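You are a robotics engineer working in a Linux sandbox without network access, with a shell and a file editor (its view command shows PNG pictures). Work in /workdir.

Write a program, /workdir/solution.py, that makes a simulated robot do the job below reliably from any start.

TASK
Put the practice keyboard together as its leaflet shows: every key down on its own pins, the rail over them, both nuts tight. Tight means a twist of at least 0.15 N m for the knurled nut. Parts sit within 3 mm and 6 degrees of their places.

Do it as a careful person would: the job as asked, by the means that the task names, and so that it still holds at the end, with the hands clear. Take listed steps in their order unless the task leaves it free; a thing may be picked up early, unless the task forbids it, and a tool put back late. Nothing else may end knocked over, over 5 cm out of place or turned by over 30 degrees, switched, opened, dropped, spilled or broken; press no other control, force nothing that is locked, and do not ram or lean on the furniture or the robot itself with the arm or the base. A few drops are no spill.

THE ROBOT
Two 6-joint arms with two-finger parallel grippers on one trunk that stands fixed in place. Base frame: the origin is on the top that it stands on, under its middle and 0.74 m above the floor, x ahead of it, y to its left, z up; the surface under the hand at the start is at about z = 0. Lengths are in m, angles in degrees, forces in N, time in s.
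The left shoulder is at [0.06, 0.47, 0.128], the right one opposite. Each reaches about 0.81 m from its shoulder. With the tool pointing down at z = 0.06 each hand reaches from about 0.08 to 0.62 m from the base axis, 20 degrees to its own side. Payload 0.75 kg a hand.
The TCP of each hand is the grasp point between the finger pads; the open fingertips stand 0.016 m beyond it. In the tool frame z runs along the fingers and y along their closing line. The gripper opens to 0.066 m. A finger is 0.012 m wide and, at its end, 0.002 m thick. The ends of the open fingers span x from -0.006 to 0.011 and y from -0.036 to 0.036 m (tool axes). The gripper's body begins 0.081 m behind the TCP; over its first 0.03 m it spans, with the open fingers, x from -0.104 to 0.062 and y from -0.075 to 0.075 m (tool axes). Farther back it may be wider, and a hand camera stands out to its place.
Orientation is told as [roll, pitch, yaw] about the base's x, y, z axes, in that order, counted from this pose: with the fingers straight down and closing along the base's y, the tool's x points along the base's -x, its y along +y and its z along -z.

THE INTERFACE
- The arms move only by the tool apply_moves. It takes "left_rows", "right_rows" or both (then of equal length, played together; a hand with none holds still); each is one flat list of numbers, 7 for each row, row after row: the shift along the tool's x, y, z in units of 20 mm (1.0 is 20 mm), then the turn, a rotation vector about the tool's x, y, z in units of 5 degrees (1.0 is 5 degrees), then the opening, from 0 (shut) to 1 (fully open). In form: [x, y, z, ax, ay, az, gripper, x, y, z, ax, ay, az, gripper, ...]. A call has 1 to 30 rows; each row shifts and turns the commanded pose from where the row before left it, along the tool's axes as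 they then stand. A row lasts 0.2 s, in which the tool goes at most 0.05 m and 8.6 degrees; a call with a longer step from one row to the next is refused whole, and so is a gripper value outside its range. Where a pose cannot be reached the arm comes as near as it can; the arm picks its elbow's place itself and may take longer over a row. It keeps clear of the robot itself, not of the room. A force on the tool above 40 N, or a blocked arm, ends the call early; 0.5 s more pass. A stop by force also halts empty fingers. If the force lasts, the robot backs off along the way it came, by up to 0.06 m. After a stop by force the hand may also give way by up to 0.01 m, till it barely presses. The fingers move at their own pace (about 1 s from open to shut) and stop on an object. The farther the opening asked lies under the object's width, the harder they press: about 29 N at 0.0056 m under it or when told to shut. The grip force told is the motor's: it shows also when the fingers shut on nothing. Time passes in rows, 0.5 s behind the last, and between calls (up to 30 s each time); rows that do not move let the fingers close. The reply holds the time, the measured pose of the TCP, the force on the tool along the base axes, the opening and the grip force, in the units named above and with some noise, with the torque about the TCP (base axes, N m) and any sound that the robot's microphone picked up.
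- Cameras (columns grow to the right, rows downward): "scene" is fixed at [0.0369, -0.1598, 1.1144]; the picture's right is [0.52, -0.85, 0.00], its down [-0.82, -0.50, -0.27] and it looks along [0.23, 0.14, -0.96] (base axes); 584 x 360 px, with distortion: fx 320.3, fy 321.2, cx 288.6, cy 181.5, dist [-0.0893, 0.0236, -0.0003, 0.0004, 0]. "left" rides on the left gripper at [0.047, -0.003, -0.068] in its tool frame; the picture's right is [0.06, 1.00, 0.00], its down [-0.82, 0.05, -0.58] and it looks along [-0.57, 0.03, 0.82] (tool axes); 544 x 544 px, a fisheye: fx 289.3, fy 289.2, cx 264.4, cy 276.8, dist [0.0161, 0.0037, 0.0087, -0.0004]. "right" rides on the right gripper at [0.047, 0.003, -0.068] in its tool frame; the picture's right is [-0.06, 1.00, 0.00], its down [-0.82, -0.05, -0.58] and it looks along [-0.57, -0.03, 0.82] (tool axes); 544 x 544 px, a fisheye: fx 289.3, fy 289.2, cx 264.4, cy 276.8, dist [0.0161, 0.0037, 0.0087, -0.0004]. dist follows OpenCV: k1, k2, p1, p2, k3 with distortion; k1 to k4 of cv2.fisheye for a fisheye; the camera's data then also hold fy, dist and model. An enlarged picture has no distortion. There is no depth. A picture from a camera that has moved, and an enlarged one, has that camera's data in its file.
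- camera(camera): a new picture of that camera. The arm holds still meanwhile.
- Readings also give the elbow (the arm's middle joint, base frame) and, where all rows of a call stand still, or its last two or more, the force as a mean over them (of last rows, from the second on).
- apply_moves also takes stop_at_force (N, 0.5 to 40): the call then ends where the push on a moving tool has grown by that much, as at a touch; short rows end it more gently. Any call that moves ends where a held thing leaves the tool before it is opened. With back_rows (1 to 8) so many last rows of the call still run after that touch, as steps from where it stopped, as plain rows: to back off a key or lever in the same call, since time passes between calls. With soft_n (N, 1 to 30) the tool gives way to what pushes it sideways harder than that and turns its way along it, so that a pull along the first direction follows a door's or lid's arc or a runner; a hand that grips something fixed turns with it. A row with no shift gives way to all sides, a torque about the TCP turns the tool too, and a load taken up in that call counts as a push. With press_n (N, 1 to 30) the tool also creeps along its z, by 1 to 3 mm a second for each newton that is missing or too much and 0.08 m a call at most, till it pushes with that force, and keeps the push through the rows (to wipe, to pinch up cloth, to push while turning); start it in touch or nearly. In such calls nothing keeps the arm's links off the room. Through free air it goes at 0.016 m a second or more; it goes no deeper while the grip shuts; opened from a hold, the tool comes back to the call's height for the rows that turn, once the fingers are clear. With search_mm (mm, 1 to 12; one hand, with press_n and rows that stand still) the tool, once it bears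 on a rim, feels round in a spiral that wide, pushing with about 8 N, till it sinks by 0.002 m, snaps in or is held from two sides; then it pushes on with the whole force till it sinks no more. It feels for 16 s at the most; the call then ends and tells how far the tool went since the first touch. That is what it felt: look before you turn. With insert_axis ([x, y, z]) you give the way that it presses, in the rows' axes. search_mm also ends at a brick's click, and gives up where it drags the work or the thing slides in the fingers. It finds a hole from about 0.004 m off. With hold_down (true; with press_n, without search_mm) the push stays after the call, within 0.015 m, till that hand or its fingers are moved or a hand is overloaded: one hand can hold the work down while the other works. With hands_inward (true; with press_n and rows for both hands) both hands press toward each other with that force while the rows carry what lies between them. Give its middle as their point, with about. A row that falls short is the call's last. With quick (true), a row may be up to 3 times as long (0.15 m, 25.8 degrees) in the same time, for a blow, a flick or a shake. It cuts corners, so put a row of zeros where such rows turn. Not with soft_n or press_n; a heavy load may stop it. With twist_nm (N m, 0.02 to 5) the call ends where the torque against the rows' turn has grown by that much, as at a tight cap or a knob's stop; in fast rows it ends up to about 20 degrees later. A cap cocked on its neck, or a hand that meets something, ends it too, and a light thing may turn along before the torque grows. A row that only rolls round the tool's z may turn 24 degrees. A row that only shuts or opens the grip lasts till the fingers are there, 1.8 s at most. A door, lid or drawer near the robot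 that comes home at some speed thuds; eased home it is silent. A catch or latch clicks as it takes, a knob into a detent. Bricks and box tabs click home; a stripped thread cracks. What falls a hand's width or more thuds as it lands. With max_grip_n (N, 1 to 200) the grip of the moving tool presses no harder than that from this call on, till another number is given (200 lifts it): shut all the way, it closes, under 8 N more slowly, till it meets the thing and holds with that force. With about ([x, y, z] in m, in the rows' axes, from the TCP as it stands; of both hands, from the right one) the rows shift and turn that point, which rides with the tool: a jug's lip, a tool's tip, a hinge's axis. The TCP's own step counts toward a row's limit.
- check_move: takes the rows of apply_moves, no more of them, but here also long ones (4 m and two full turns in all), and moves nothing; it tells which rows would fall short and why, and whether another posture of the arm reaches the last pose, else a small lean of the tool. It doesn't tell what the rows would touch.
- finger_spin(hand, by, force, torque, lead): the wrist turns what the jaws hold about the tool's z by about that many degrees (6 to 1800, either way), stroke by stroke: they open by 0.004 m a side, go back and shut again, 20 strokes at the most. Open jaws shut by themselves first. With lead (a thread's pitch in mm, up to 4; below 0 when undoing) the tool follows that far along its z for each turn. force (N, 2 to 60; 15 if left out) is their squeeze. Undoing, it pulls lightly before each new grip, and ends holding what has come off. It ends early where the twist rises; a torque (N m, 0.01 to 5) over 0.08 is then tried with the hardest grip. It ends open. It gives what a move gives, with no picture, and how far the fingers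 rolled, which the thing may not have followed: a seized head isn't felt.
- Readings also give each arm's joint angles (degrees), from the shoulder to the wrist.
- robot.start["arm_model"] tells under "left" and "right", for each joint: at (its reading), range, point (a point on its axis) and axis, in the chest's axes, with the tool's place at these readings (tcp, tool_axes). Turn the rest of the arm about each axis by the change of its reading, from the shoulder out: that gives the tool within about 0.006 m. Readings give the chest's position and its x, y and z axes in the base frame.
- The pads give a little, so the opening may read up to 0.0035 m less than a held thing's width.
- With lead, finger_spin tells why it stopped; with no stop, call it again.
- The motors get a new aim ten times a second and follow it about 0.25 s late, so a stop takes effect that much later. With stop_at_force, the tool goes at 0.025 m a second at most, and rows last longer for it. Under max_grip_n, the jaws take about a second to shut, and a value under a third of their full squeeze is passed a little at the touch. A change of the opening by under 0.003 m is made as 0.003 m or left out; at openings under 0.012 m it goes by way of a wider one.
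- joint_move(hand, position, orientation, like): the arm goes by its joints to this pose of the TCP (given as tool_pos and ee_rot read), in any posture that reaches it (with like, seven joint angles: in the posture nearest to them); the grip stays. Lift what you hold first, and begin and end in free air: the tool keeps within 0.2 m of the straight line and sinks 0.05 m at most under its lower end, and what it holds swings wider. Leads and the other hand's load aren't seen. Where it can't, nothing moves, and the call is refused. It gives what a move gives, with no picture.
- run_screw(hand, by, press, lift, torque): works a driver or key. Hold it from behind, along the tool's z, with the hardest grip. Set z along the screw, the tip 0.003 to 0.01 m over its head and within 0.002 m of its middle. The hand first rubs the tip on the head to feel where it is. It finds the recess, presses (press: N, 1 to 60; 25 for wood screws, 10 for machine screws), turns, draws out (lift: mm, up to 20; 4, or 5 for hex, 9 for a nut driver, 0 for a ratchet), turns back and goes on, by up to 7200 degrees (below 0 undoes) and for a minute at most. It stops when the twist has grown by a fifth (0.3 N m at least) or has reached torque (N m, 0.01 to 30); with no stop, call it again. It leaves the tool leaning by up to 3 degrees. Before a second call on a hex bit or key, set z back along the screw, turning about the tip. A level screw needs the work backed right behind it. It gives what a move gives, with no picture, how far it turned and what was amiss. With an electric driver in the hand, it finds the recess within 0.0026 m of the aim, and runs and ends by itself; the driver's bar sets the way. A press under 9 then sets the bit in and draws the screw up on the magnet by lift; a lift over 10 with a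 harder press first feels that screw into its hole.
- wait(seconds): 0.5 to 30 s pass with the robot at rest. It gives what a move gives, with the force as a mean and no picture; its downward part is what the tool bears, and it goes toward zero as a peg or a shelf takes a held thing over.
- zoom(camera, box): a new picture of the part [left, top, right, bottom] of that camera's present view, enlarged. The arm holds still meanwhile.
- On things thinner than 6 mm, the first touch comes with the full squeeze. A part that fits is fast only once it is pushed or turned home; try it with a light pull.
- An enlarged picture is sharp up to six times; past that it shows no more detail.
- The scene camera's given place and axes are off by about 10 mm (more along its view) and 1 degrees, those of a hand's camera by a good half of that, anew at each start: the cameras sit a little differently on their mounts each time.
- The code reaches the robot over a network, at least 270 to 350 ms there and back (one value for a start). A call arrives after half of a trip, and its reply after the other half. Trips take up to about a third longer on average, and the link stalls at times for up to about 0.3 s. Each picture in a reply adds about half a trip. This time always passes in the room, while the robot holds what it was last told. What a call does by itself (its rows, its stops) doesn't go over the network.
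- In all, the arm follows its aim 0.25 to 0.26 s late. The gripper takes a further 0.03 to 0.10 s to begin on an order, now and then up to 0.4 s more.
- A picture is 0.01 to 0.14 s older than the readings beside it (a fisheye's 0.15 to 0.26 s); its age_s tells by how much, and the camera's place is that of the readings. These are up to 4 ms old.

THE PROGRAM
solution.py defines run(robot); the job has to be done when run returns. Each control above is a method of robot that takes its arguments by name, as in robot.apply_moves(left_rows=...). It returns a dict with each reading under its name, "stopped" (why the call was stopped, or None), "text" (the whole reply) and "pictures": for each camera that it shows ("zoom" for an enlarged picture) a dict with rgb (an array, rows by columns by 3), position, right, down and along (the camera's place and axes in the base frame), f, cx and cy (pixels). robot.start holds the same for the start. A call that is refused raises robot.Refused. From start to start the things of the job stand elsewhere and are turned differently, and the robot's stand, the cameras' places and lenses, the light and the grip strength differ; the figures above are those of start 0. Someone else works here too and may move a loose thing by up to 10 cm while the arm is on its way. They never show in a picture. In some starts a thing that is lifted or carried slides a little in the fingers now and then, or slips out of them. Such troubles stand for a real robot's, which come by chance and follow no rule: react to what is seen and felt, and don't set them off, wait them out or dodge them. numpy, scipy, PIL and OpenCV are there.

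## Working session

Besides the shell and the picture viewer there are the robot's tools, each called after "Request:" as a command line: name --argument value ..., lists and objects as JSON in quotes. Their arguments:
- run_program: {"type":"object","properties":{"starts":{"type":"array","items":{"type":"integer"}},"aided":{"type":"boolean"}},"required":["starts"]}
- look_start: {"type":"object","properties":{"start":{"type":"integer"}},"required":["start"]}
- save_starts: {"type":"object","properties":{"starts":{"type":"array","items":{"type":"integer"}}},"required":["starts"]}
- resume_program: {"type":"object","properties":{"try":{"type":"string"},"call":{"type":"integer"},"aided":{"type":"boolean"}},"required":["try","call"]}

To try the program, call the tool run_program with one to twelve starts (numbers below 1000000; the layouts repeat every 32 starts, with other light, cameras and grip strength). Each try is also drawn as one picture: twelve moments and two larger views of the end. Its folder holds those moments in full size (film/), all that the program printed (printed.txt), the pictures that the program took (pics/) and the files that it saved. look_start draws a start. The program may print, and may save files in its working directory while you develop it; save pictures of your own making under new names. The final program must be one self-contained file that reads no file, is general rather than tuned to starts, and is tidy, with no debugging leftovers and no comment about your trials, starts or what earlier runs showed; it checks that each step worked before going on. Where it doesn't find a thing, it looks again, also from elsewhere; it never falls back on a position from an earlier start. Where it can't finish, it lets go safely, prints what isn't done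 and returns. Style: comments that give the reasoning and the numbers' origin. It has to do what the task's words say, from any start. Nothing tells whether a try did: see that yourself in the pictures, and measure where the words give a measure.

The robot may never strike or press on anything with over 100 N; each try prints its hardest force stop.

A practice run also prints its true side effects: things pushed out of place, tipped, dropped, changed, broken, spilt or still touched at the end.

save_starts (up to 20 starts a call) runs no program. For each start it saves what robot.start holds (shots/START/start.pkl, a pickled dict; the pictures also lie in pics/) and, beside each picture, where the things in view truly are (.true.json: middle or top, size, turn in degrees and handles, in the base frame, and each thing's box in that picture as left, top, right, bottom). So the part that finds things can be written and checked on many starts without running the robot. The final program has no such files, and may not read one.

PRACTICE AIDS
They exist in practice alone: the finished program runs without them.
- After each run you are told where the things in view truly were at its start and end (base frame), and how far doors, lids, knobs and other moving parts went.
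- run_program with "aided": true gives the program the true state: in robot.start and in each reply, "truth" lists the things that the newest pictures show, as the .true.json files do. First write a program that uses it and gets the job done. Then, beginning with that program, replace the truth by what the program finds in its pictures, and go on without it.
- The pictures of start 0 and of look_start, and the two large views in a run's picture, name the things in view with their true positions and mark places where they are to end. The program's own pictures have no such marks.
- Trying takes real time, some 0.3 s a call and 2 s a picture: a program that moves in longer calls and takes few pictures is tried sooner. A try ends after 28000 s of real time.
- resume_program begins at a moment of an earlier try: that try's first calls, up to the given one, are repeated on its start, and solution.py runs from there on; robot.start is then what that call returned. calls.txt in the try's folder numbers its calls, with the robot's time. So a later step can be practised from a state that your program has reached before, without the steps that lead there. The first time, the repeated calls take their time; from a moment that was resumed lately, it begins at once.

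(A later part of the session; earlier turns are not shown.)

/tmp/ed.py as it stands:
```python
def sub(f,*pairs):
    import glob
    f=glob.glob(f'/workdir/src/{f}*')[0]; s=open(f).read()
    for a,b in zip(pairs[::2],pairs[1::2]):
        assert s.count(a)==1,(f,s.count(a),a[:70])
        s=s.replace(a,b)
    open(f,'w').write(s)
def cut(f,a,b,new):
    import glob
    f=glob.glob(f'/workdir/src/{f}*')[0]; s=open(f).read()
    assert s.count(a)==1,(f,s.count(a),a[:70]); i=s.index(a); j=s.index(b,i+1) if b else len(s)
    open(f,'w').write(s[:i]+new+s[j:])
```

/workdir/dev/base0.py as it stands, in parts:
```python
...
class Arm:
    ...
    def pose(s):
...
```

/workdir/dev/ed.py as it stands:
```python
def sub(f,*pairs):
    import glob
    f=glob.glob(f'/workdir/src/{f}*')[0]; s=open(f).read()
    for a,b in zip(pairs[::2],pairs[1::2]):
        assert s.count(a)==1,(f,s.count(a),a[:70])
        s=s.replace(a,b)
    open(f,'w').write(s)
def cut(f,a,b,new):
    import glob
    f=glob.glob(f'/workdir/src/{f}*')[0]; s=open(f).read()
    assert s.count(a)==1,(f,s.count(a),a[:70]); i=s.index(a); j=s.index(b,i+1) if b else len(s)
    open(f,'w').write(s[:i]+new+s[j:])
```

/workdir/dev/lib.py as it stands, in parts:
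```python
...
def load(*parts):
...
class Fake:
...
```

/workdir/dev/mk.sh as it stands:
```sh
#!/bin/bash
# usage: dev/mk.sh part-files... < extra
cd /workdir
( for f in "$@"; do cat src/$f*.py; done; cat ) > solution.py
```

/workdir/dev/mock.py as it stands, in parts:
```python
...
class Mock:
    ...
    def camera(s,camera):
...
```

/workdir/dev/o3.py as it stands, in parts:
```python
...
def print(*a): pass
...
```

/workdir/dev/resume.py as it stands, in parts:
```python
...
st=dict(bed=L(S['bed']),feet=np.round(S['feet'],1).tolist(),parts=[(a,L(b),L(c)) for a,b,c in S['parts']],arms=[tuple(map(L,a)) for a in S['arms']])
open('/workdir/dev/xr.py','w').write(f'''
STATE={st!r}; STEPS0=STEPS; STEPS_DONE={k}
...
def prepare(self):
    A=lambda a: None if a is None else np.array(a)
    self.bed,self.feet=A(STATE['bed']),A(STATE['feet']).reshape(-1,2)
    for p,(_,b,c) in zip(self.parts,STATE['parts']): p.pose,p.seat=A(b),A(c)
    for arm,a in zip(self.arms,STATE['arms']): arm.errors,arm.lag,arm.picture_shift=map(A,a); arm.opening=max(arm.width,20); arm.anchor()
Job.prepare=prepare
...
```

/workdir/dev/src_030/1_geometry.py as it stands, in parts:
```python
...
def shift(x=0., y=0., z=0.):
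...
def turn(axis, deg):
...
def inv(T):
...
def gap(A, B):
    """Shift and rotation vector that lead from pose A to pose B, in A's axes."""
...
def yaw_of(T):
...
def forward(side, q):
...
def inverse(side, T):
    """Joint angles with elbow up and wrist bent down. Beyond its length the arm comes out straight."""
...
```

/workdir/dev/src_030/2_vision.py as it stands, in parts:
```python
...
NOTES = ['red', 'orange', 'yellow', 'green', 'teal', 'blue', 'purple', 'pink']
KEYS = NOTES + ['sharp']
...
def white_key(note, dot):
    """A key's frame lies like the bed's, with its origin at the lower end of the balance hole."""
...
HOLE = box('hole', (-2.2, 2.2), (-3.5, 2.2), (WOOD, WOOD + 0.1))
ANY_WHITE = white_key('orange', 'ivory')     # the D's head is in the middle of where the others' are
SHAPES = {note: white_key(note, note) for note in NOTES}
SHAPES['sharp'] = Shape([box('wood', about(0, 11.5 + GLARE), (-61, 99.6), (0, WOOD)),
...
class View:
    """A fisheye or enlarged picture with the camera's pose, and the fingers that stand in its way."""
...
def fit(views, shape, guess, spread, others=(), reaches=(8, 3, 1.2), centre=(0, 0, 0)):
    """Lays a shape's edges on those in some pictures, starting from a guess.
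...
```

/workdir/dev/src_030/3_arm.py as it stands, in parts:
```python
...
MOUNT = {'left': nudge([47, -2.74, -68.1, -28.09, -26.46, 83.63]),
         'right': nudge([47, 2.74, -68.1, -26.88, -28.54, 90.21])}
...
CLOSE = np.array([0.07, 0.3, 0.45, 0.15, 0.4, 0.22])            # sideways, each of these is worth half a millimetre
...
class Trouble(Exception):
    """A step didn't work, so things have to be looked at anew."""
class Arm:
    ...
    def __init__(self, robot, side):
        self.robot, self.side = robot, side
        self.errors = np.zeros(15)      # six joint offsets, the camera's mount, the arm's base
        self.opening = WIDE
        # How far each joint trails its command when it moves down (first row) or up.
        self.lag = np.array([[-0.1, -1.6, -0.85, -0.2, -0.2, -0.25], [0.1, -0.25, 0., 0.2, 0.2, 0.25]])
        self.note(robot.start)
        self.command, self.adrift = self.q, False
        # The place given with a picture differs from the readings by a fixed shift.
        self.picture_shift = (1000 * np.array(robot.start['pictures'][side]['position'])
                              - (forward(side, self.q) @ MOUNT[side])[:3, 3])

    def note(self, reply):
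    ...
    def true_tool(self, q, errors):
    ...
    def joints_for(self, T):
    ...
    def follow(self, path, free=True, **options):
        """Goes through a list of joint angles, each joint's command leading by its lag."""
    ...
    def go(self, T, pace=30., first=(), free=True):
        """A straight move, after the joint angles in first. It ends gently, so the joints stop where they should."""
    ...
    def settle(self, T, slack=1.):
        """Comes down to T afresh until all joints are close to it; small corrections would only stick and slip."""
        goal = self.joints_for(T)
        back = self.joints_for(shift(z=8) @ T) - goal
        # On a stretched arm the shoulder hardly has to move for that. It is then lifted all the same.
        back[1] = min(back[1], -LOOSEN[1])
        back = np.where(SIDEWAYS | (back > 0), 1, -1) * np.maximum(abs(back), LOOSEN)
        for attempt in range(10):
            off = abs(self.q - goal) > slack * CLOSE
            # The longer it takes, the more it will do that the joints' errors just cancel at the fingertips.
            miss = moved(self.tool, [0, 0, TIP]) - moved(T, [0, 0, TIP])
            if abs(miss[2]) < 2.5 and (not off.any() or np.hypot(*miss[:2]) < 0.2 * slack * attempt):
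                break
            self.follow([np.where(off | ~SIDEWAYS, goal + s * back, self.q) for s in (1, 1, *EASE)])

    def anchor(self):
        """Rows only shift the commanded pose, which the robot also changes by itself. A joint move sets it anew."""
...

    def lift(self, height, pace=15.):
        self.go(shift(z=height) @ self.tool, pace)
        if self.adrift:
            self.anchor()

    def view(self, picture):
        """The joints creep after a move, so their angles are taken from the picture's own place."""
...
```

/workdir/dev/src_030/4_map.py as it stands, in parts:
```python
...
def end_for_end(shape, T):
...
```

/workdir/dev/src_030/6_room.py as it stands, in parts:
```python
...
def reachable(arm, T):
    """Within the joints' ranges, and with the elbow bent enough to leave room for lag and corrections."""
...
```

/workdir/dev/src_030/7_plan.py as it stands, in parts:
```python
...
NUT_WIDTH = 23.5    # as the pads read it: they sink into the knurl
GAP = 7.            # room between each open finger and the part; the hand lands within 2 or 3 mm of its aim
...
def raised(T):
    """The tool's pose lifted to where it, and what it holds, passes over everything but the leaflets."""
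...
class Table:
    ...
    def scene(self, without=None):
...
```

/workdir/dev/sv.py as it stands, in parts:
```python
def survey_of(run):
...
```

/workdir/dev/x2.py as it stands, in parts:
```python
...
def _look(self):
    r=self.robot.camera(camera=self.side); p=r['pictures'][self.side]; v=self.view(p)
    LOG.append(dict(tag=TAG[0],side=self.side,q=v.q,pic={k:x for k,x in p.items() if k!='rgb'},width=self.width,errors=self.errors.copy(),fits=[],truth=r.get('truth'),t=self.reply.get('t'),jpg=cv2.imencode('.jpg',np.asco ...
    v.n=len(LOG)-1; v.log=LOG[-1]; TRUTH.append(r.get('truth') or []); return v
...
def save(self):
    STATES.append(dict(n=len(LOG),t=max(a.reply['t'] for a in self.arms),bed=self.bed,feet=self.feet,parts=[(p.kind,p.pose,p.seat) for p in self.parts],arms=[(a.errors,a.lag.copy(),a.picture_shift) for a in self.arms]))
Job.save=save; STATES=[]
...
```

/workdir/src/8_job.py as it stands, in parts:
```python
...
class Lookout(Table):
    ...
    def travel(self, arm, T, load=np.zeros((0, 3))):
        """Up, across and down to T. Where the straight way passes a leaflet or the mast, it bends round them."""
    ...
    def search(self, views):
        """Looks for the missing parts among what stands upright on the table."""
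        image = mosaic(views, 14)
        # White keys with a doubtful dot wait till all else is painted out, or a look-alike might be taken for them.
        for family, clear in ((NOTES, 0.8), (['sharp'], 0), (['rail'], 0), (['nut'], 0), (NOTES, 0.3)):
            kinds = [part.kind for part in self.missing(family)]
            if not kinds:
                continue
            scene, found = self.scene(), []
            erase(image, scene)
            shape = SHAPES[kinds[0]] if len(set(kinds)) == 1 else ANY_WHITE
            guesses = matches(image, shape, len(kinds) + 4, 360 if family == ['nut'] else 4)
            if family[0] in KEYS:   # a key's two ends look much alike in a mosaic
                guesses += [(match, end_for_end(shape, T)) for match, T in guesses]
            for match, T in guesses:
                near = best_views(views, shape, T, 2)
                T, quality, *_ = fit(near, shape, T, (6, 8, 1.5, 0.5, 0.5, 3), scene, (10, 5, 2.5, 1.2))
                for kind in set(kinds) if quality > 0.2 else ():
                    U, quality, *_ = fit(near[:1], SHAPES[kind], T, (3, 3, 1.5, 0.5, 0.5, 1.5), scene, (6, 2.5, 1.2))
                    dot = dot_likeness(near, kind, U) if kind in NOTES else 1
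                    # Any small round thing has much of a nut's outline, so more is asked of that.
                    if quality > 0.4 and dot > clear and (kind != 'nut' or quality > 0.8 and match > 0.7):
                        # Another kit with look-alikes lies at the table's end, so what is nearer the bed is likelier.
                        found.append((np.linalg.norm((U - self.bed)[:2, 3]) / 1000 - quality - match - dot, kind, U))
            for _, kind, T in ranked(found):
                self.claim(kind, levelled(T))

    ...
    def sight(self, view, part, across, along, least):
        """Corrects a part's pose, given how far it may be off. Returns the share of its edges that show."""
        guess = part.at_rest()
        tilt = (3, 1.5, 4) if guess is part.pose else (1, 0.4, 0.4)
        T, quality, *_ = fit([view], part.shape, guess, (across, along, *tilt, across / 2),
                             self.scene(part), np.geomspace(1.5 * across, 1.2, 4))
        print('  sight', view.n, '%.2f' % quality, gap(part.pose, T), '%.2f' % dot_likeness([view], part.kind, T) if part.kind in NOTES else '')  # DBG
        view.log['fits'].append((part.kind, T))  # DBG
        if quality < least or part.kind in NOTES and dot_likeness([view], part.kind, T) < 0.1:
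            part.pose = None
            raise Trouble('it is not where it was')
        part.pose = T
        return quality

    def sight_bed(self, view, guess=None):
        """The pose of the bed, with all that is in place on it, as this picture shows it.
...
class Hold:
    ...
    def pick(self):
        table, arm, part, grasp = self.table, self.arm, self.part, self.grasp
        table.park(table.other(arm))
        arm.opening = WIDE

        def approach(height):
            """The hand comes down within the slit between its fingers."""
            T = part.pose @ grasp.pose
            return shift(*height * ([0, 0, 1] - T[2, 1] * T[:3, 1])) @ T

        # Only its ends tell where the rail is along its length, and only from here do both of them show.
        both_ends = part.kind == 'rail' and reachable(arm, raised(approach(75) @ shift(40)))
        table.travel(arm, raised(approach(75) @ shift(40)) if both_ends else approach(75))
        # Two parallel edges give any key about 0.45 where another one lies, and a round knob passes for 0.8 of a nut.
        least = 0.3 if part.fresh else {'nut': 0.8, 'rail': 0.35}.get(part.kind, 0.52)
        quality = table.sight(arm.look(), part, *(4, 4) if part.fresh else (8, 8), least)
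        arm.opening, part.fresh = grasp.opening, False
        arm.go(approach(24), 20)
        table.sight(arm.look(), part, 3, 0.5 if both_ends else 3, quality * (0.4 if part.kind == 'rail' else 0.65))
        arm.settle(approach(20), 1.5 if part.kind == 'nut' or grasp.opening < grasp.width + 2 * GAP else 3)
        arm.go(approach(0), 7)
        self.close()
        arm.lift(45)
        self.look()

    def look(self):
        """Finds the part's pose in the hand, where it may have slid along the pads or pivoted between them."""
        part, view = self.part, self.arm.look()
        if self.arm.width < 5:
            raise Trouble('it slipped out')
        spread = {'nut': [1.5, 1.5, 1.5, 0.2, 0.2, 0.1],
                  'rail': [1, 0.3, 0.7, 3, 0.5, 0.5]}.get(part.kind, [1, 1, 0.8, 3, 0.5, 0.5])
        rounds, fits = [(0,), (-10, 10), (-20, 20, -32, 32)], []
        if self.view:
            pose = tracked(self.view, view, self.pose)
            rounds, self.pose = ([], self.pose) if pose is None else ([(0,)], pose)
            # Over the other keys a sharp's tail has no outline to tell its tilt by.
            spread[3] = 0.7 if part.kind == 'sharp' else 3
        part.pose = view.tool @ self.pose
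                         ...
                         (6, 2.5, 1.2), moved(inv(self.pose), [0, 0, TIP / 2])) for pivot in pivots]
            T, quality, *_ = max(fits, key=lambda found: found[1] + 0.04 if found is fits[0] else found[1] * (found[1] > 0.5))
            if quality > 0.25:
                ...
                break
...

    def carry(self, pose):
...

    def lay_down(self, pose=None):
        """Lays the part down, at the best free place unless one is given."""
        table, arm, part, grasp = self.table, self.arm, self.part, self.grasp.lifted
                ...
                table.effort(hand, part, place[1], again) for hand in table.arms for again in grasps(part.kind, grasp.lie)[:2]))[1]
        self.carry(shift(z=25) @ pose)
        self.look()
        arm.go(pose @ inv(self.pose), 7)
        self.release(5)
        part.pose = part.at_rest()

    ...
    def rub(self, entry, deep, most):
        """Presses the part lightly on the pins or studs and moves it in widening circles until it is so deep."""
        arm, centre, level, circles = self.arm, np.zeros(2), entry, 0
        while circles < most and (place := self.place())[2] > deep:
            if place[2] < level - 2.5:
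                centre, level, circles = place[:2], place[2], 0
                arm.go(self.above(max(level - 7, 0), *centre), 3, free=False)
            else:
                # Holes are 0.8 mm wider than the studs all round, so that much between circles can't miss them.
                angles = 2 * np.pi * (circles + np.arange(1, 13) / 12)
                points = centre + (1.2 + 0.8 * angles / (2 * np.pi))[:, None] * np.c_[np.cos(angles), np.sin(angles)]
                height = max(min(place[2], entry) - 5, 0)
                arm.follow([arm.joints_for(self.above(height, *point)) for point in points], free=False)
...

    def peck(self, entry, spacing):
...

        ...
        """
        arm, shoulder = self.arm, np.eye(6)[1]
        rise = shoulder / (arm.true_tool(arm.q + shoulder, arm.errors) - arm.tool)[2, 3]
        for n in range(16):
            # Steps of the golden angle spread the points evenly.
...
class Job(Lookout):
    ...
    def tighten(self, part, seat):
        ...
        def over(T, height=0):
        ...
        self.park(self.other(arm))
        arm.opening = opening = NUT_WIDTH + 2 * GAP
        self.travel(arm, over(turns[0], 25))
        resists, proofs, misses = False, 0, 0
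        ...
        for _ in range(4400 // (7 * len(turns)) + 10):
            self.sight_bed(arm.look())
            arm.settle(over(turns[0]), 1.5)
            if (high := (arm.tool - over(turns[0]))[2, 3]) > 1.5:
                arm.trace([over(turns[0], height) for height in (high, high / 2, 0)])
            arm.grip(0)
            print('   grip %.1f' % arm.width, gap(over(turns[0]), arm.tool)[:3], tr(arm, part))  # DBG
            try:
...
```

```bash
cd /workdir; cat > /tmp/e1.py <<'EOF'
import sys; sys.path.insert(0,'/workdir/dev')
from ed import *
sub(3,'''        # The place given with a picture differs from the readings by a fixed shift.
        self.picture_shift = (1000 * np.array(robot.start['pictures'][side]['position'])
                              - (forward(side, self.q) @ MOUNT[side])[:3, 3])
''','',
'''        for attempt in range(10):
            off = abs(self.q - goal) > slack * CLOSE
''','''        lag = self.lag.copy()
        for attempt in range(10):
            off = abs(self.q - goal) > slack * CLOSE
''',
'''                break
            self.follow([np.where(off''','''                break
            if miss[2] > 8 and attempt > 1:
                self.lag = lag
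                raise Trouble('the hand has come down on something')
            self.follow([np.where(off''')
cut(3,'    def lift(self',None,'''    def rise(self):
        """The turn of the shoulder alone that lifts the tool by a millimetre."""
        shoulder = np.eye(6)[1]
        return shoulder / (self.true_tool(self.q + shoulder, self.errors) - self.tool)[2, 3]

    def lift(self, height, pace=15.):
        q = self.joints_for(shift(z=height) @ self.tool)
        if q[2] < 25 or q[4] > 124:     # the elbow or the wrist would run out of range
            q = self.q + height * self.rise()
        self.go(self.true_tool(q, self.errors), pace)
        if self.adrift:
            self.anchor()

    def look(self):
        return View(self.robot.camera(camera=self.side)['pictures'][self.side], self, self.q)
''')
sub(2,'''ANY_WHITE = white_key('orange', 'ivory')     # the D's head is in the middle of where the others' are
''','''# The D's head is in the middle of where the others' are, and wood is about the mean of the dots' colours.
ANY_WHITE = white_key('orange', 'wood')
''')
sub(8,'''        # White keys with a doubtful dot wait till all else is painted out, or a look-alike might be taken for them.
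        for family, clear in ((NOTES, 0.8), (['sharp'], 0), (['rail'], 0), (['nut'], 0), (NOTES, 0.3)):
''','''        # Doubtful white keys wait till all else is painted out, or a look-alike might be taken for them.
        # Outline, colours and dot give up to 1 each, and some 2.6 for a key that shows well.
        for family, least in ((NOTES, 2.1), (['sharp'], 0), (['rail'], 0), (['nut'], 0), (NOTES, 1.2)):
''',
'''                    if quality > 0.4 and dot > clear and (kind != 'nut' or quality > 0.8 and match > 0.7):
''','''                    if quality > 0.4 and quality + match + dot > least and (kind != 'nut' or quality > 0.8 and match > 0.7):
''',
'''        T, quality, *_ = fit([view], part.shape, guess, (across, along, *tilt, across / 2),
                             self.scene(part), np.geomspace(1.5 * across, 1.2, 4))
        print('  sight',''','''        limits = (across, along, *tilt, across / 2), self.scene(part), np.geomspace(1.5 * across, 1.2, 4)
        T, quality, *_ = fit([view], part.shape, guess, *limits)
        print('  sight',''',
'''        if quality < least or part.kind in NOTES and dot_likeness''','''        if part.kind in KEYS and quality < 0.7:
            U, reversed_quality, *_ = fit([view], part.shape, end_for_end(part.shape, T), *limits)
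            if reversed_quality > max(quality + 0.15, 0.6):
                part.pose = U
                raise Trouble('it lies the other way round')
        if quality < least or part.kind in NOTES and dot_likeness''',
'''        both_ends = part.kind == 'rail' and reachable(arm, raised(approach(75) @ shift(40)))
        table.travel(arm, raised(approach(75) @ shift(40)) if both_ends else approach(75))
''','''        overviews = [raised(approach(75) @ shift(ahead)) for ahead in (40 + 1.5 * grasp.lean, 40)] * (part.kind == 'rail')
        both_ends = [T for T in overviews if reachable(arm, T)]
        table.travel(arm, both_ends[0] if both_ends else approach(75))
''',
'''        rounds, fits = [(0,), (-10, 10), (-20, 20, -32, 32)], []
''','''        rounds, fits = [(0,), (-10, 10), (-20, 20, -32, 32)], []
        # Glare on the rail or a nut can pass for an edge, so a pivot has to fit those much better to be believed.
        margin = 0.04 if part.kind in KEYS else 0.18
''',
'''found[1] + 0.04 if found is fits[0]''','''found[1] + margin if found is fits[0]''',
'''        self.carry(shift(z=25) @ pose)
        self.look()
        arm.go(pose @ inv(self.pose), 7)
''','''        self.straighten()
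        self.carry(shift(z=25) @ pose)
        self.look()
        self.straighten()
        arm.go(pose @ inv(self.pose), 7)
''',
'''    def lay_down(self, pose=None):
''','''    def straighten(self):
        """A part that has pivoted far in the fingers is laid down as if it hadn't. The table then turns it back."""
        if abs(gap(self.grasp.lifted.pose, inv(self.pose))[4]) > 8:
            self.pose, self.view = inv(self.grasp.lifted.pose), None

    def lay_down(self, pose=None):
''',
'''        arm, centre, level, circles = self.arm, np.zeros(2), entry, 0
''','''        arm, centre, level, circles = self.arm, np.zeros(2), entry, 0
        # The rail's place is least well known along its length.
        stretch = (1.6, 0.7) if self.part.kind == 'rail' else 1
''',
'''                # Holes are 0.8 mm wider than the studs all round, so that much between circles can't miss them.
''','''                # Holes are 1.6 mm wider than the studs, so circles that are closer than that can't miss them.
''',
'''[:, None] * np.c_[np.cos(angles), np.sin(angles)]
                height''','''[:, None] * np.c_[np.cos(angles), np.sin(angles)] * stretch
                height''',
'''        arm, shoulder = self.arm, np.eye(6)[1]
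        rise = shoulder / (arm.true_tool(arm.q + shoulder, arm.errors) - arm.tool)[2, 3]
''','''        arm, rise = self.arm, self.arm.rise()
''',
'''        arm.opening = opening = NUT_WIDTH + 2 * GAP
''','''        # While it settles, the hand backs off sideways by up to 10 mm.
        arm.opening = opening = NUT_WIDTH + 24
''',
'''            self.sight_bed(arm.look())
            arm.settle(over(turns[0]), 1.5)
''','''            self.sight_bed(arm.look())
            if (arm.tool - over(turns[0]))[2, 3] > 10:
                arm.settle(over(turns[0], 20), 2)
                arm.go(over(turns[0]), 7)
            arm.settle(over(turns[0]), 1.5)
''')
EOF
python3 /tmp/e1.py
python3 - <<'EOF'
import re
s=open('/workdir/dev/x2.py').read()
s=s.replace("v=self.view(p)","v=View(p,self,self.q)").replace("(a.errors,a.lag.copy(),a.picture_shift)","(a.errors,a.lag.copy(),np.zeros(3))")
open('/workdir/dev/x2.py','w').write(s)
s=open('/workdir/dev/resume.py').read()
s=s.replace("arm.errors,arm.lag,arm.picture_shift=map(A,a)","arm.errors,arm.lag,_=map(A,a)")
open('/workdir/dev/resume.py','w').write(s)
EOF
cat dev/mock.py | cut -c1-260; cat dev/lib.py | cut -c1-240; cat dev/sv.py | cut -c1-240; cat dev/o3.py | cut -c1-240
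```

```text
# kinematic stand-in for the robot, only to catch code errors: python3 dev/mock.py LAYOUT [carry:roll ...] [from=N]
import sys,os; sys.path.insert(0,'/workdir/dev')
from lib import *
from lay import layout
exec(compile(open('/workdir/solution.py').read(),'solution.py','exec'))
N=int(sys.argv[1]); DROP=dict(tuple(map(int,a.split(':'))) for a in sys.argv[2:] if ':' in a); FROM=max([int(a[5:]) for a in sys.argv if a.startswith('from=')]+[0])
os.makedirs(f'/tmp/mock{N}',exist_ok=True); os.chdir(f'/tmp/mock{N}'); open('log.txt','w')
class Mock:
    class Refused(Exception): pass
    def __init__(s):
        s.start=Fake(N).start; s.t=0; s.T={}; s.w={}; s.held={}; s.carries=0; s.turned={}; s.cache={}
        for side in SIGN:
            a=Arm(s,side); s.T[side]=forward(side,a.q); s.w[side]=66; s.cache[side]=a.picture_shift
        import lib
        L=[list(lib.true_pose(globals(),k)) for k in layout(N)]; s.things=[l for l in L if l[0]]
        s.bed=[T for k,T in s.things if k=='bed'][0]
        if sum(k=='nut' for k,_ in s.things)<2: s.things.append(['nut',flat(560,-450,0)])
        for kind,seats in STEPS[:FROM]:
            th=[t for t in s.things if t[0]==kind and t[1][2,3]<5][0]; th[1]=s.bed@seats[0]
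        s.card=(Shape([box('ivory',(0,400),(-210,210),(0,0.5))],step=500),flat(max(515,s.bed[0,3]+170),s.bed[1,3],0))
    def reply(s,stop=None,tq=None):
        r=dict(t=round(s.t,1),stopped=stop,text='')
        for side in SIGN:
            T=s.T[side]; r[side+'_tool_pos']=list(T[:3,3]/1000); r[side+'_ee_rot']=list(Rotation.from_matrix((T@turn('y',180))[:3,:3]).as_euler('xyz',degrees=True))
            r[side+'_opening']=s.w[side]/1000; r[side+'_force']=[0,0,0]; r[side+'_ft_torque']=[0,0,tq or 0]; r[side+'_joint angles']=[0]*7
        return r
    def joint_move(s,hand,position,orientation,like): return s.reply()
    def on_stud(s,th): return th[0]=='nut' and min(np.hypot(*(moved(s.bed,[x,STUD_Y,0])-th[1][:3,3])[:2]) for x in (-108,108))<4 and th[1][2,3]<67.5
    def apply_moves(s,twist_nm=None,**kw):
        (key,rows),=kw.items(); side=key[:-5]; rows=np.reshape(rows,(-1,7)); assert len(rows)<=30; s.t+=0.9; tq=0
        for r in rows:
            assert np.linalg.norm(r[:3])<=2.5 and (np.linalg.norm(r[3:6])*5<=8.6 or abs(r[:5]).max()<1e-6 and abs(r[5])*5<=24) and 0<=r[6]<=1,r
            s.t+=0.2; s.T[side]=T=s.T[side]@nudge(np.r_[r[:3]*20,r[3:6]*5]); want=66*r[6]
            if side in s.held and want>s.w[side]:
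                th,_=s.held.pop(side)
                if not any(h[0] is th for h in s.held.values()): s.land(th)
            if side in s.held:
                th,rel=s.held[side]
                if s.on_stud(th):
                    s.turned[id(th)]=s.turned.get(id(th),0)+r[5]*5
                    if s.turned[id(th)]>2160:
                        tq=0.33
                        if twist_nm: return s.reply('twist',tq)
                else: th[1]=T@rel
                if s.carries in DROP and T[2,3]>110:
                    roll=DROP.pop(s.carries); sh=SHAPES[th[0]]; s.held.pop(side); s.w[side]=0; rng=np.random.default_rng(0)
                    for i in range(2000):
                        U=flat(*th[1][:2,3]+rng.normal(0,10+i/10,2),yaw_of(th[1])+rng.normal(0,20))@sh.lie(roll)
                        if min((BED if k=='bed' else SHAPES[k]).distance(moved(inv(V)@U,sh.points[::5])).min() for k,V in s.things if V is not th[1])>10: break
                    th[1]=U; return s.reply('the held thing left the tool')
            elif want<1:
                s.w[side]=0
                for th in s.things:
                    if th[0]!='bed':
                        line=moved(inv(th[1])@T,[(0,y,12) for y in np.arange(-20,20,0.2)]); inside=SHAPES[th[0]].distance(line)==0
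                        if inside.any(): s.w[side]=min(inside.sum()*0.2-0.8,23.5); s.held[side]=th,inv(T)@th[1]; s.carries+=1
            else: s.w[side]=want
        return s.reply(None,tq)
    def land(s,th):
        for kind,seats in STEPS:
            for seat in seats:
                if kind==th[0] and abs(gap(s.bed@seat,th[1])[[0,1,5]]).max()<3 and th[1][2,3]>15: th[1]=s.bed@seat@shift(z=5*(kind=='nut')); return
        p=Part(th[0]); p.pose=th[1]; th[1]=p.at_rest()
    def camera(s,camera):
        s.t+=1; C=s.T[camera]@MOUNT[camera]; p=dict(s.start['pictures'][camera]); p.update(position=list((C[:3,3]+s.cache[camera])/1000),right=C[:3,0],down=C[:3,1],along=C[:3,2])
        a=Arm(s,camera); a.width=s.w[camera]; v=a.view(p); px=np.stack(np.meshgrid(np.arange(544.),np.arange(544.)),-1).reshape(-1,2)
        c=v.expect([(BED if k=='bed' else SHAPES[k],T) for k,T in s.things]+[s.card,(TABLE,np.eye(4))],px)[1]
        p['rgb']=cv2.GaussianBlur(np.nan_to_num(c,nan=50).reshape(544,544,3).clip(0,255),(0,0),0.7).astype(np.uint8); return dict(pictures={camera:p})
m=Mock()
if FROM:
    def prepare(self):
        self.bed=m.bed; self.feet=np.array([(m.card[1][0,3],y) for y in np.arange(-210,210,6)+m.bed[1,3]])
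        for k,T in m.things:
            if k!='bed': [p for p in self.parts if p.kind==k and p.pose is None][0].pose=T
    Job.prepare=prepare
run(m); builtins.print('t',m.t)
import glob,pickle,numpy as np,cv2,sys,json,time
def load(*parts):
    g=sys._getframe(1).f_globals
    for p in parts:
        f=glob.glob(f'/workdir/src/{p}*.py')[0]; exec(compile(open(f).read(),f,'exec'),g)
np.set_printoptions(precision=2,suppress=True,linewidth=200)
def tile(ims,cols,out='/workdir/pics/m.png',scale=1):
    ims=[np.clip(i,0,255).astype(np.uint8) for i in ims]; ims=[i if i.ndim==3 else np.dstack([i]*3) for i in ims]
    H=max(i.shape[0] for i in ims); W=max(i.shape[1] for i in ims)
    ims=[cv2.copyMakeBorder(i,0,H-i.shape[0],0,W-i.shape[1],0) for i in ims]
    while len(ims)%cols: ims.append(np.zeros_like(ims[0]))
    im=np.vstack([np.hstack(ims[i:i+cols]) for i in range(0,len(ims),cols)])
    cv2.imwrite(out,cv2.resize(im[...,::-1],None,fx=scale,fy=scale,interpolation=cv2.INTER_AREA if scale<1 else cv2.INTER_CUBIC))
class Fake:
    def __init__(s,n): s.start=pickle.load(open(f'/workdir/shots/{n%32}/start.pkl','rb'))
def overlay(g,view,shape,T,others=(),scale=1.5,reach=1.2):
    im=cv2.resize(view.rgb,None,fx=scale,fy=scale,interpolation=cv2.INTER_CUBIC).clip(0,255).astype(np.uint8)
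    e=g['find_edges'](view,shape,T,list(others),reach)
    if e is None: return im
    P,u,n,sc,off,score=e; w=(score*np.exp(-0.5*(off/np.hypot(0.24*sc,0.6)[:,None])**2)).sum(1)
    for p,k in zip(u,w): cv2.circle(im,tuple(map(int,(p+0.5)*scale)),1,(0,255,255) if k>0.3 else (255,0,255),-1)
    return im
def views(g,path,final=True):
    st=int(path.split('start')[1].split('/')[0]); log=sum((pickle.load(open(f,'rb')) for f in sorted(glob.glob(path+'/log*.pkl'))),[]); out=[]
    A={s:g['Arm'](Fake(st),s) for s in ('left','right')}
    log=[l for l in log if 'pic' in l]
    files=[f for f in sorted(glob.glob(path+'/pics/*.png'),key=lambda f:int(f.split('/')[-1].split('_')[0])) if '/000_' not in f and 'scene' not in f]
    for l,f in zip(log,files):
        if 'rgb' not in l['pic']: l['pic']['rgb']=cv2.imread(f)[...,::-1]
    for l in log:
        if 'rgb' not in l['pic']: l['pic']['rgb']=cv2.imdecode(l['jpg'],1)[...,::-1]
    for s,a in A.items():
        L=[l for l in log if l['side']==s]
        if L: a.errors=L[-1]['errors']
    for l in log:
        a=A[l['side']]; e=a.errors if final else l['errors']
        a.width=l['width']; v=g['View'](l['pic'],a,l['q']); v.pose,v.tool=a.true_camera(l['q'],e),a.true_tool(l['q'],e); v.tag=l['tag']; v.n=len(out); v.log=l; out.append(v)
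    return A,out
def refine(g,make,p0,step,cases,spread=(2,3,3,2,1,1),rounds=3):
    """joint fit of shape parameters and poses; cases = [[view,T,others]]"""
    p=np.array(p0,float); fit,fe,moved,nudge=g['fit'],g['find_edges'],g['moved'],g['nudge']
    for r in range(rounds):
        sh=make(p); Hs=np.diag(1/np.square(np.array(step,float)*6)); b=np.zeros(len(p)); Q=[]
        alt=[make(p+d) for d in np.eye(len(p))*1e-3]
        for c in cases:
            v,T,oth=c; T,q,_=fit(v,sh,T,spread,oth,(3,1.5,1.2)); c[1]=T; Q.append(q)
            e=fe(v,sh,T,oth,2.5 if r==0 else 1.5)
            if e is None: continue
            P,u,n,sc,off,score=e
            idx=[np.flatnonzero((sh.points==x).all(1))[0] for x in P]
            ac=lambda U,X:((v.project(moved(U,X))-u)*n).sum(1)
            J=np.stack([ac(T@nudge(d),P)/0.02 for d in 0.02*np.eye(6)],1)
            K=np.stack([ac(T,a.points[idx])/1e-3 if len(a.points)==len(sh.points) else 0*sc for a in alt],1)
            sg=np.hypot((1.5 if r==0 else 0.7 if r<rounds-1 else 0.4)*sc,0.6); vote=score*np.exp(-0.5*(off/sg[:,None])**2); f=vote.sum(1); w=f/(f+.15)/np.hypot(0.25*sc,0.6)**2/6; m=(vote*off).sum(1)/(f+1e-9)
            A=J.T@(J*w[:,None])+np.diag(1/np.square(np.array(spread,float))); B=J.T@(K*w[:,None])
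            Hs+=K.T@(K*w[:,None])-B.T@np.linalg.solve(A,B); b+=K.T@(w*m)-B.T@np.linalg.solve(A,J.T@(w*m))
        p+=np.linalg.solve(Hs,b); print('q %.2f'%np.mean(Q),p)
    print('sd',np.sqrt(np.diag(np.linalg.inv(Hs)))); return p
def true_pose(g,k):
    n=k['name'].split()[0]; c=np.array(k['centre'])*1000; T=g['flat'](c[0],c[1],k['yaw'])
    if n in g['NOTES']: return n,T@g['shift'](g['PIN_X'][n]-g['HEAD_X'][n],6)
    if n=='sharp': return n,T@g['shift'](0,-20)
    if n=='knurled': return 'nut',T
    if 'bed' in k['name']: return 'bed',T
    if 'rail' in k['name']: return 'rail',T@g['turn']('z',90)
    return None,T
def drops(g):
    """(run, first view, state before the review) for every recovery that was logged with states"""
    out=[]
    for r in sorted(glob.glob('/workdir/runs/02[1-9]_start*')+glob.glob('/workdir/runs/0[3-9]*_start*')):
        try: S=pickle.load(open(r+'/states.pkl','rb'))
        except Exception: continue
        out+=[(r,s) for s in S]
    return out
def survey_of(run):
    S=pickle.load(open(run+'/states.pkl','rb'))[0]
    st=int(run.split('start')[1]); log=pickle.load(open(run+'/log.pkl','rb'))[:S['n']+1]
    if not S['n'] or log[0]['tag']: raise ValueError
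    A={s:Arm(Fake(st),s) for s in ('left','right')}
    for a,(e,*_) in zip(A.values(),S['arms']): a.errors=e
    sv=[]
    for l in log[:S['n']-18]:
        l['pic']['rgb']=cv2.imdecode(l['jpg'],1)[...,::-1]; A[l['side']].width=l['width']; A[l['side']].q=l['q']; sv.append(View(l['pic'],A[l['side']],l['q']))
    truth=[]
    for l in log:
        for k in l['truth'] or []:
            n,T=true_pose(globals(),k)
            if n in SHAPES and not any(n==m and np.linalg.norm((T-U)[:2,3])<5 for m,U in truth): truth.append((n,T))
    return st,S,sv,truth
import sys; sys.path.insert(0,'dev')
from lib import *
import builtins
load(1,2,3,4,5,6,7,8)
err=lambda p:''
def print(*a): pass
for run in sys.argv[1:]:
    try:
        S=pickle.load(open(run+'/states.pkl','rb'))[0]; A,V=views(globals(),run)
    except Exception as e: continue
    if not S['n'] or V[0].tag: continue
    st=int(run.split('start')[1]); sv=V[:S['n']-18]; t0=time.time()
    job=Job(Fake(st)); job.bed=S['bed']; job.feet=S['feet']; job.search(sv)
    out=[]
    for p in job.parts:
        if p.pose is None: out.append(p.kind+' MISSING'); continue
        d=[gap(T,p.pose) for k,T,_ in S['parts'] if k==p.kind and T is not None]
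        if p.kind=='rail': d+=[gap(T@turn('z',180),p.pose) for k,T,_ in S['parts'] if k==p.kind and T is not None]
        if not any(abs(g[:2]).max()<4 and (abs(g[5])<3 or p.kind=='nut') for g in d): out.append('%s differs %s %d'%(p.kind,p.pose[:2,3],yaw_of(p.pose)))
    builtins.print(run,st%32,len(sv),out,'%.0fs'%(time.time()-t0),flush=True)
```

```bash
cd /workdir; python3 - <<'EOF'
s=open('/workdir/dev/mock.py').read()
s=s.replace("; s.cache[side]=a.picture_shift","").replace("(C[:3,3]+s.cache[camera])/1000","C[:3,3]/1000").replace("v=a.view(p)","v=View(p,a,inverse(camera,s.T[camera]))")
open('/workdir/dev/mock.py','w').write(s)
EOF
cat > dev/o11.py <<'EOF'
import sys; sys.path.insert(0,'dev')
from lib import *
import builtins
load(1,2,3,4,5,6,7,8)
exec(open('dev/sv.py').read())
err=lambda p:''
def print(*a): pass
for run in sys.argv[1:]:
    try: st,S,sv,truth=survey_of(run)
    except Exception as e: continue
    t0=time.time(); job=Job(Fake(st)); job.bed=S['bed']; job.feet=S['feet']; job.search(sv)
    out=[]
    for p in job.parts:
        if p.pose is None: out.append(p.kind+' MISSING'); continue
        d=[gap(T,p.pose) for k,T in truth if k==p.kind]
        if p.kind=='rail': d+=[gap(T@turn('z',180),p.pose) for k,T in truth if k==p.kind]
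        if p.kind!='nut' and not any(abs(g[:2]).max()<9 and abs(g[5])<4 for g in d): out.append('%s differs %s %d'%(p.kind,p.pose[:2,3],yaw_of(p.pose)))
    builtins.print(run,st%32,len(sv),out,'%.0fs'%(time.time()-t0),flush=True)
EOF
cat dev/x2.py | dev/mk.sh 1 2 3 4 5 6 7 8; python3 dev/names.py
(OMP_NUM_THREADS=1 timeout 560 python3 dev/mock.py 8 from=10 > /tmp/mock8.out 2>&1 &) ; OMP_NUM_THREADS=1 timeout 560 python3 dev/o11.py runs/030* runs/029*; cat /tmp/mock8.out
```

```text
unused [] []
runs/030_start192 0 18 ['sharp differs [371.94 470.8 ] -105'] 29s
runs/030_start193 1 18 ['purple differs [ 426.53 -394.86] -90'] 30s
runs/030_start195 3 18 [] 30s
runs/030_start196 4 18 [] 35s
runs/030_start200 8 18 ['sharp differs [ 331.03 -340.46] -87', 'sharp differs [ 257.47 -233.11] -93', 'sharp differs [ 432.37 -491.18] -81'] 29s
runs/030_start201 9 18 ['green differs [ 298.92 -429.26] -88', 'sharp differs [ 375.56 -488.94] -84'] 29s
runs/030_start204 12 18 [] 26s
runs/030_start206 14 18 [] 29s
runs/030_start211 19 18 [] 29s
runs/030_start212 20 18 [] 32s
runs/030_start213 21 18 ['nut MISSING'] 35s
runs/030_start221 29 18 ['purple MISSING', 'sharp differs [ 306.54 -389.2 ] -80'] 39s
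runs/029_start166 6 18 [] 32s
runs/029_start167 7 18 [] 34s
runs/029_start170 10 18 [] 34s
runs/029_start171 11 18 [] 30s
runs/029_start173 13 18 [] 29s
The keyboard is together and both nuts are tight. @ 64
cpu 105
t 657.2000000000056
```

```bash
cd /workdir; cp -r src dev/src_031; sed -i "s/out.append('%s differs %s %d'%(p.kind,p.pose\[:2,3\],yaw_of(p.pose)))/out.append('%s differs %s'%(p.kind,min(d,key=lambda g:abs(g).sum())))/" dev/o11.py; OMP_NUM_THREADS=1 timeout 560 python3 dev/o11.py runs/030_start{192,193,200,201}
```

```text
runs/030_start192 0 18 ['sharp differs [-2.64 -9.95  0.    0.    0.    0.51]'] 30s
runs/030_start193 1 18 ['purple differs [-5.45  9.53  0.    0.    0.    0.49]'] 29s
runs/030_start200 8 18 ['sharp differs [-1.06 10.08  0.    0.    0.   -0.43]', 'sharp differs [-2.15  9.3   0.    0.    0.    0.54]', 'sharp differs [-0.49  9.32  0.    0.    0.   -0.74]'] 29s
runs/030_start201 9 18 ['green differs [-2.44  9.06  0.    0.    0.    0.8 ]', 'sharp differs [-3.96  9.87  0.    0.    0.    0.58]'] 27s
```

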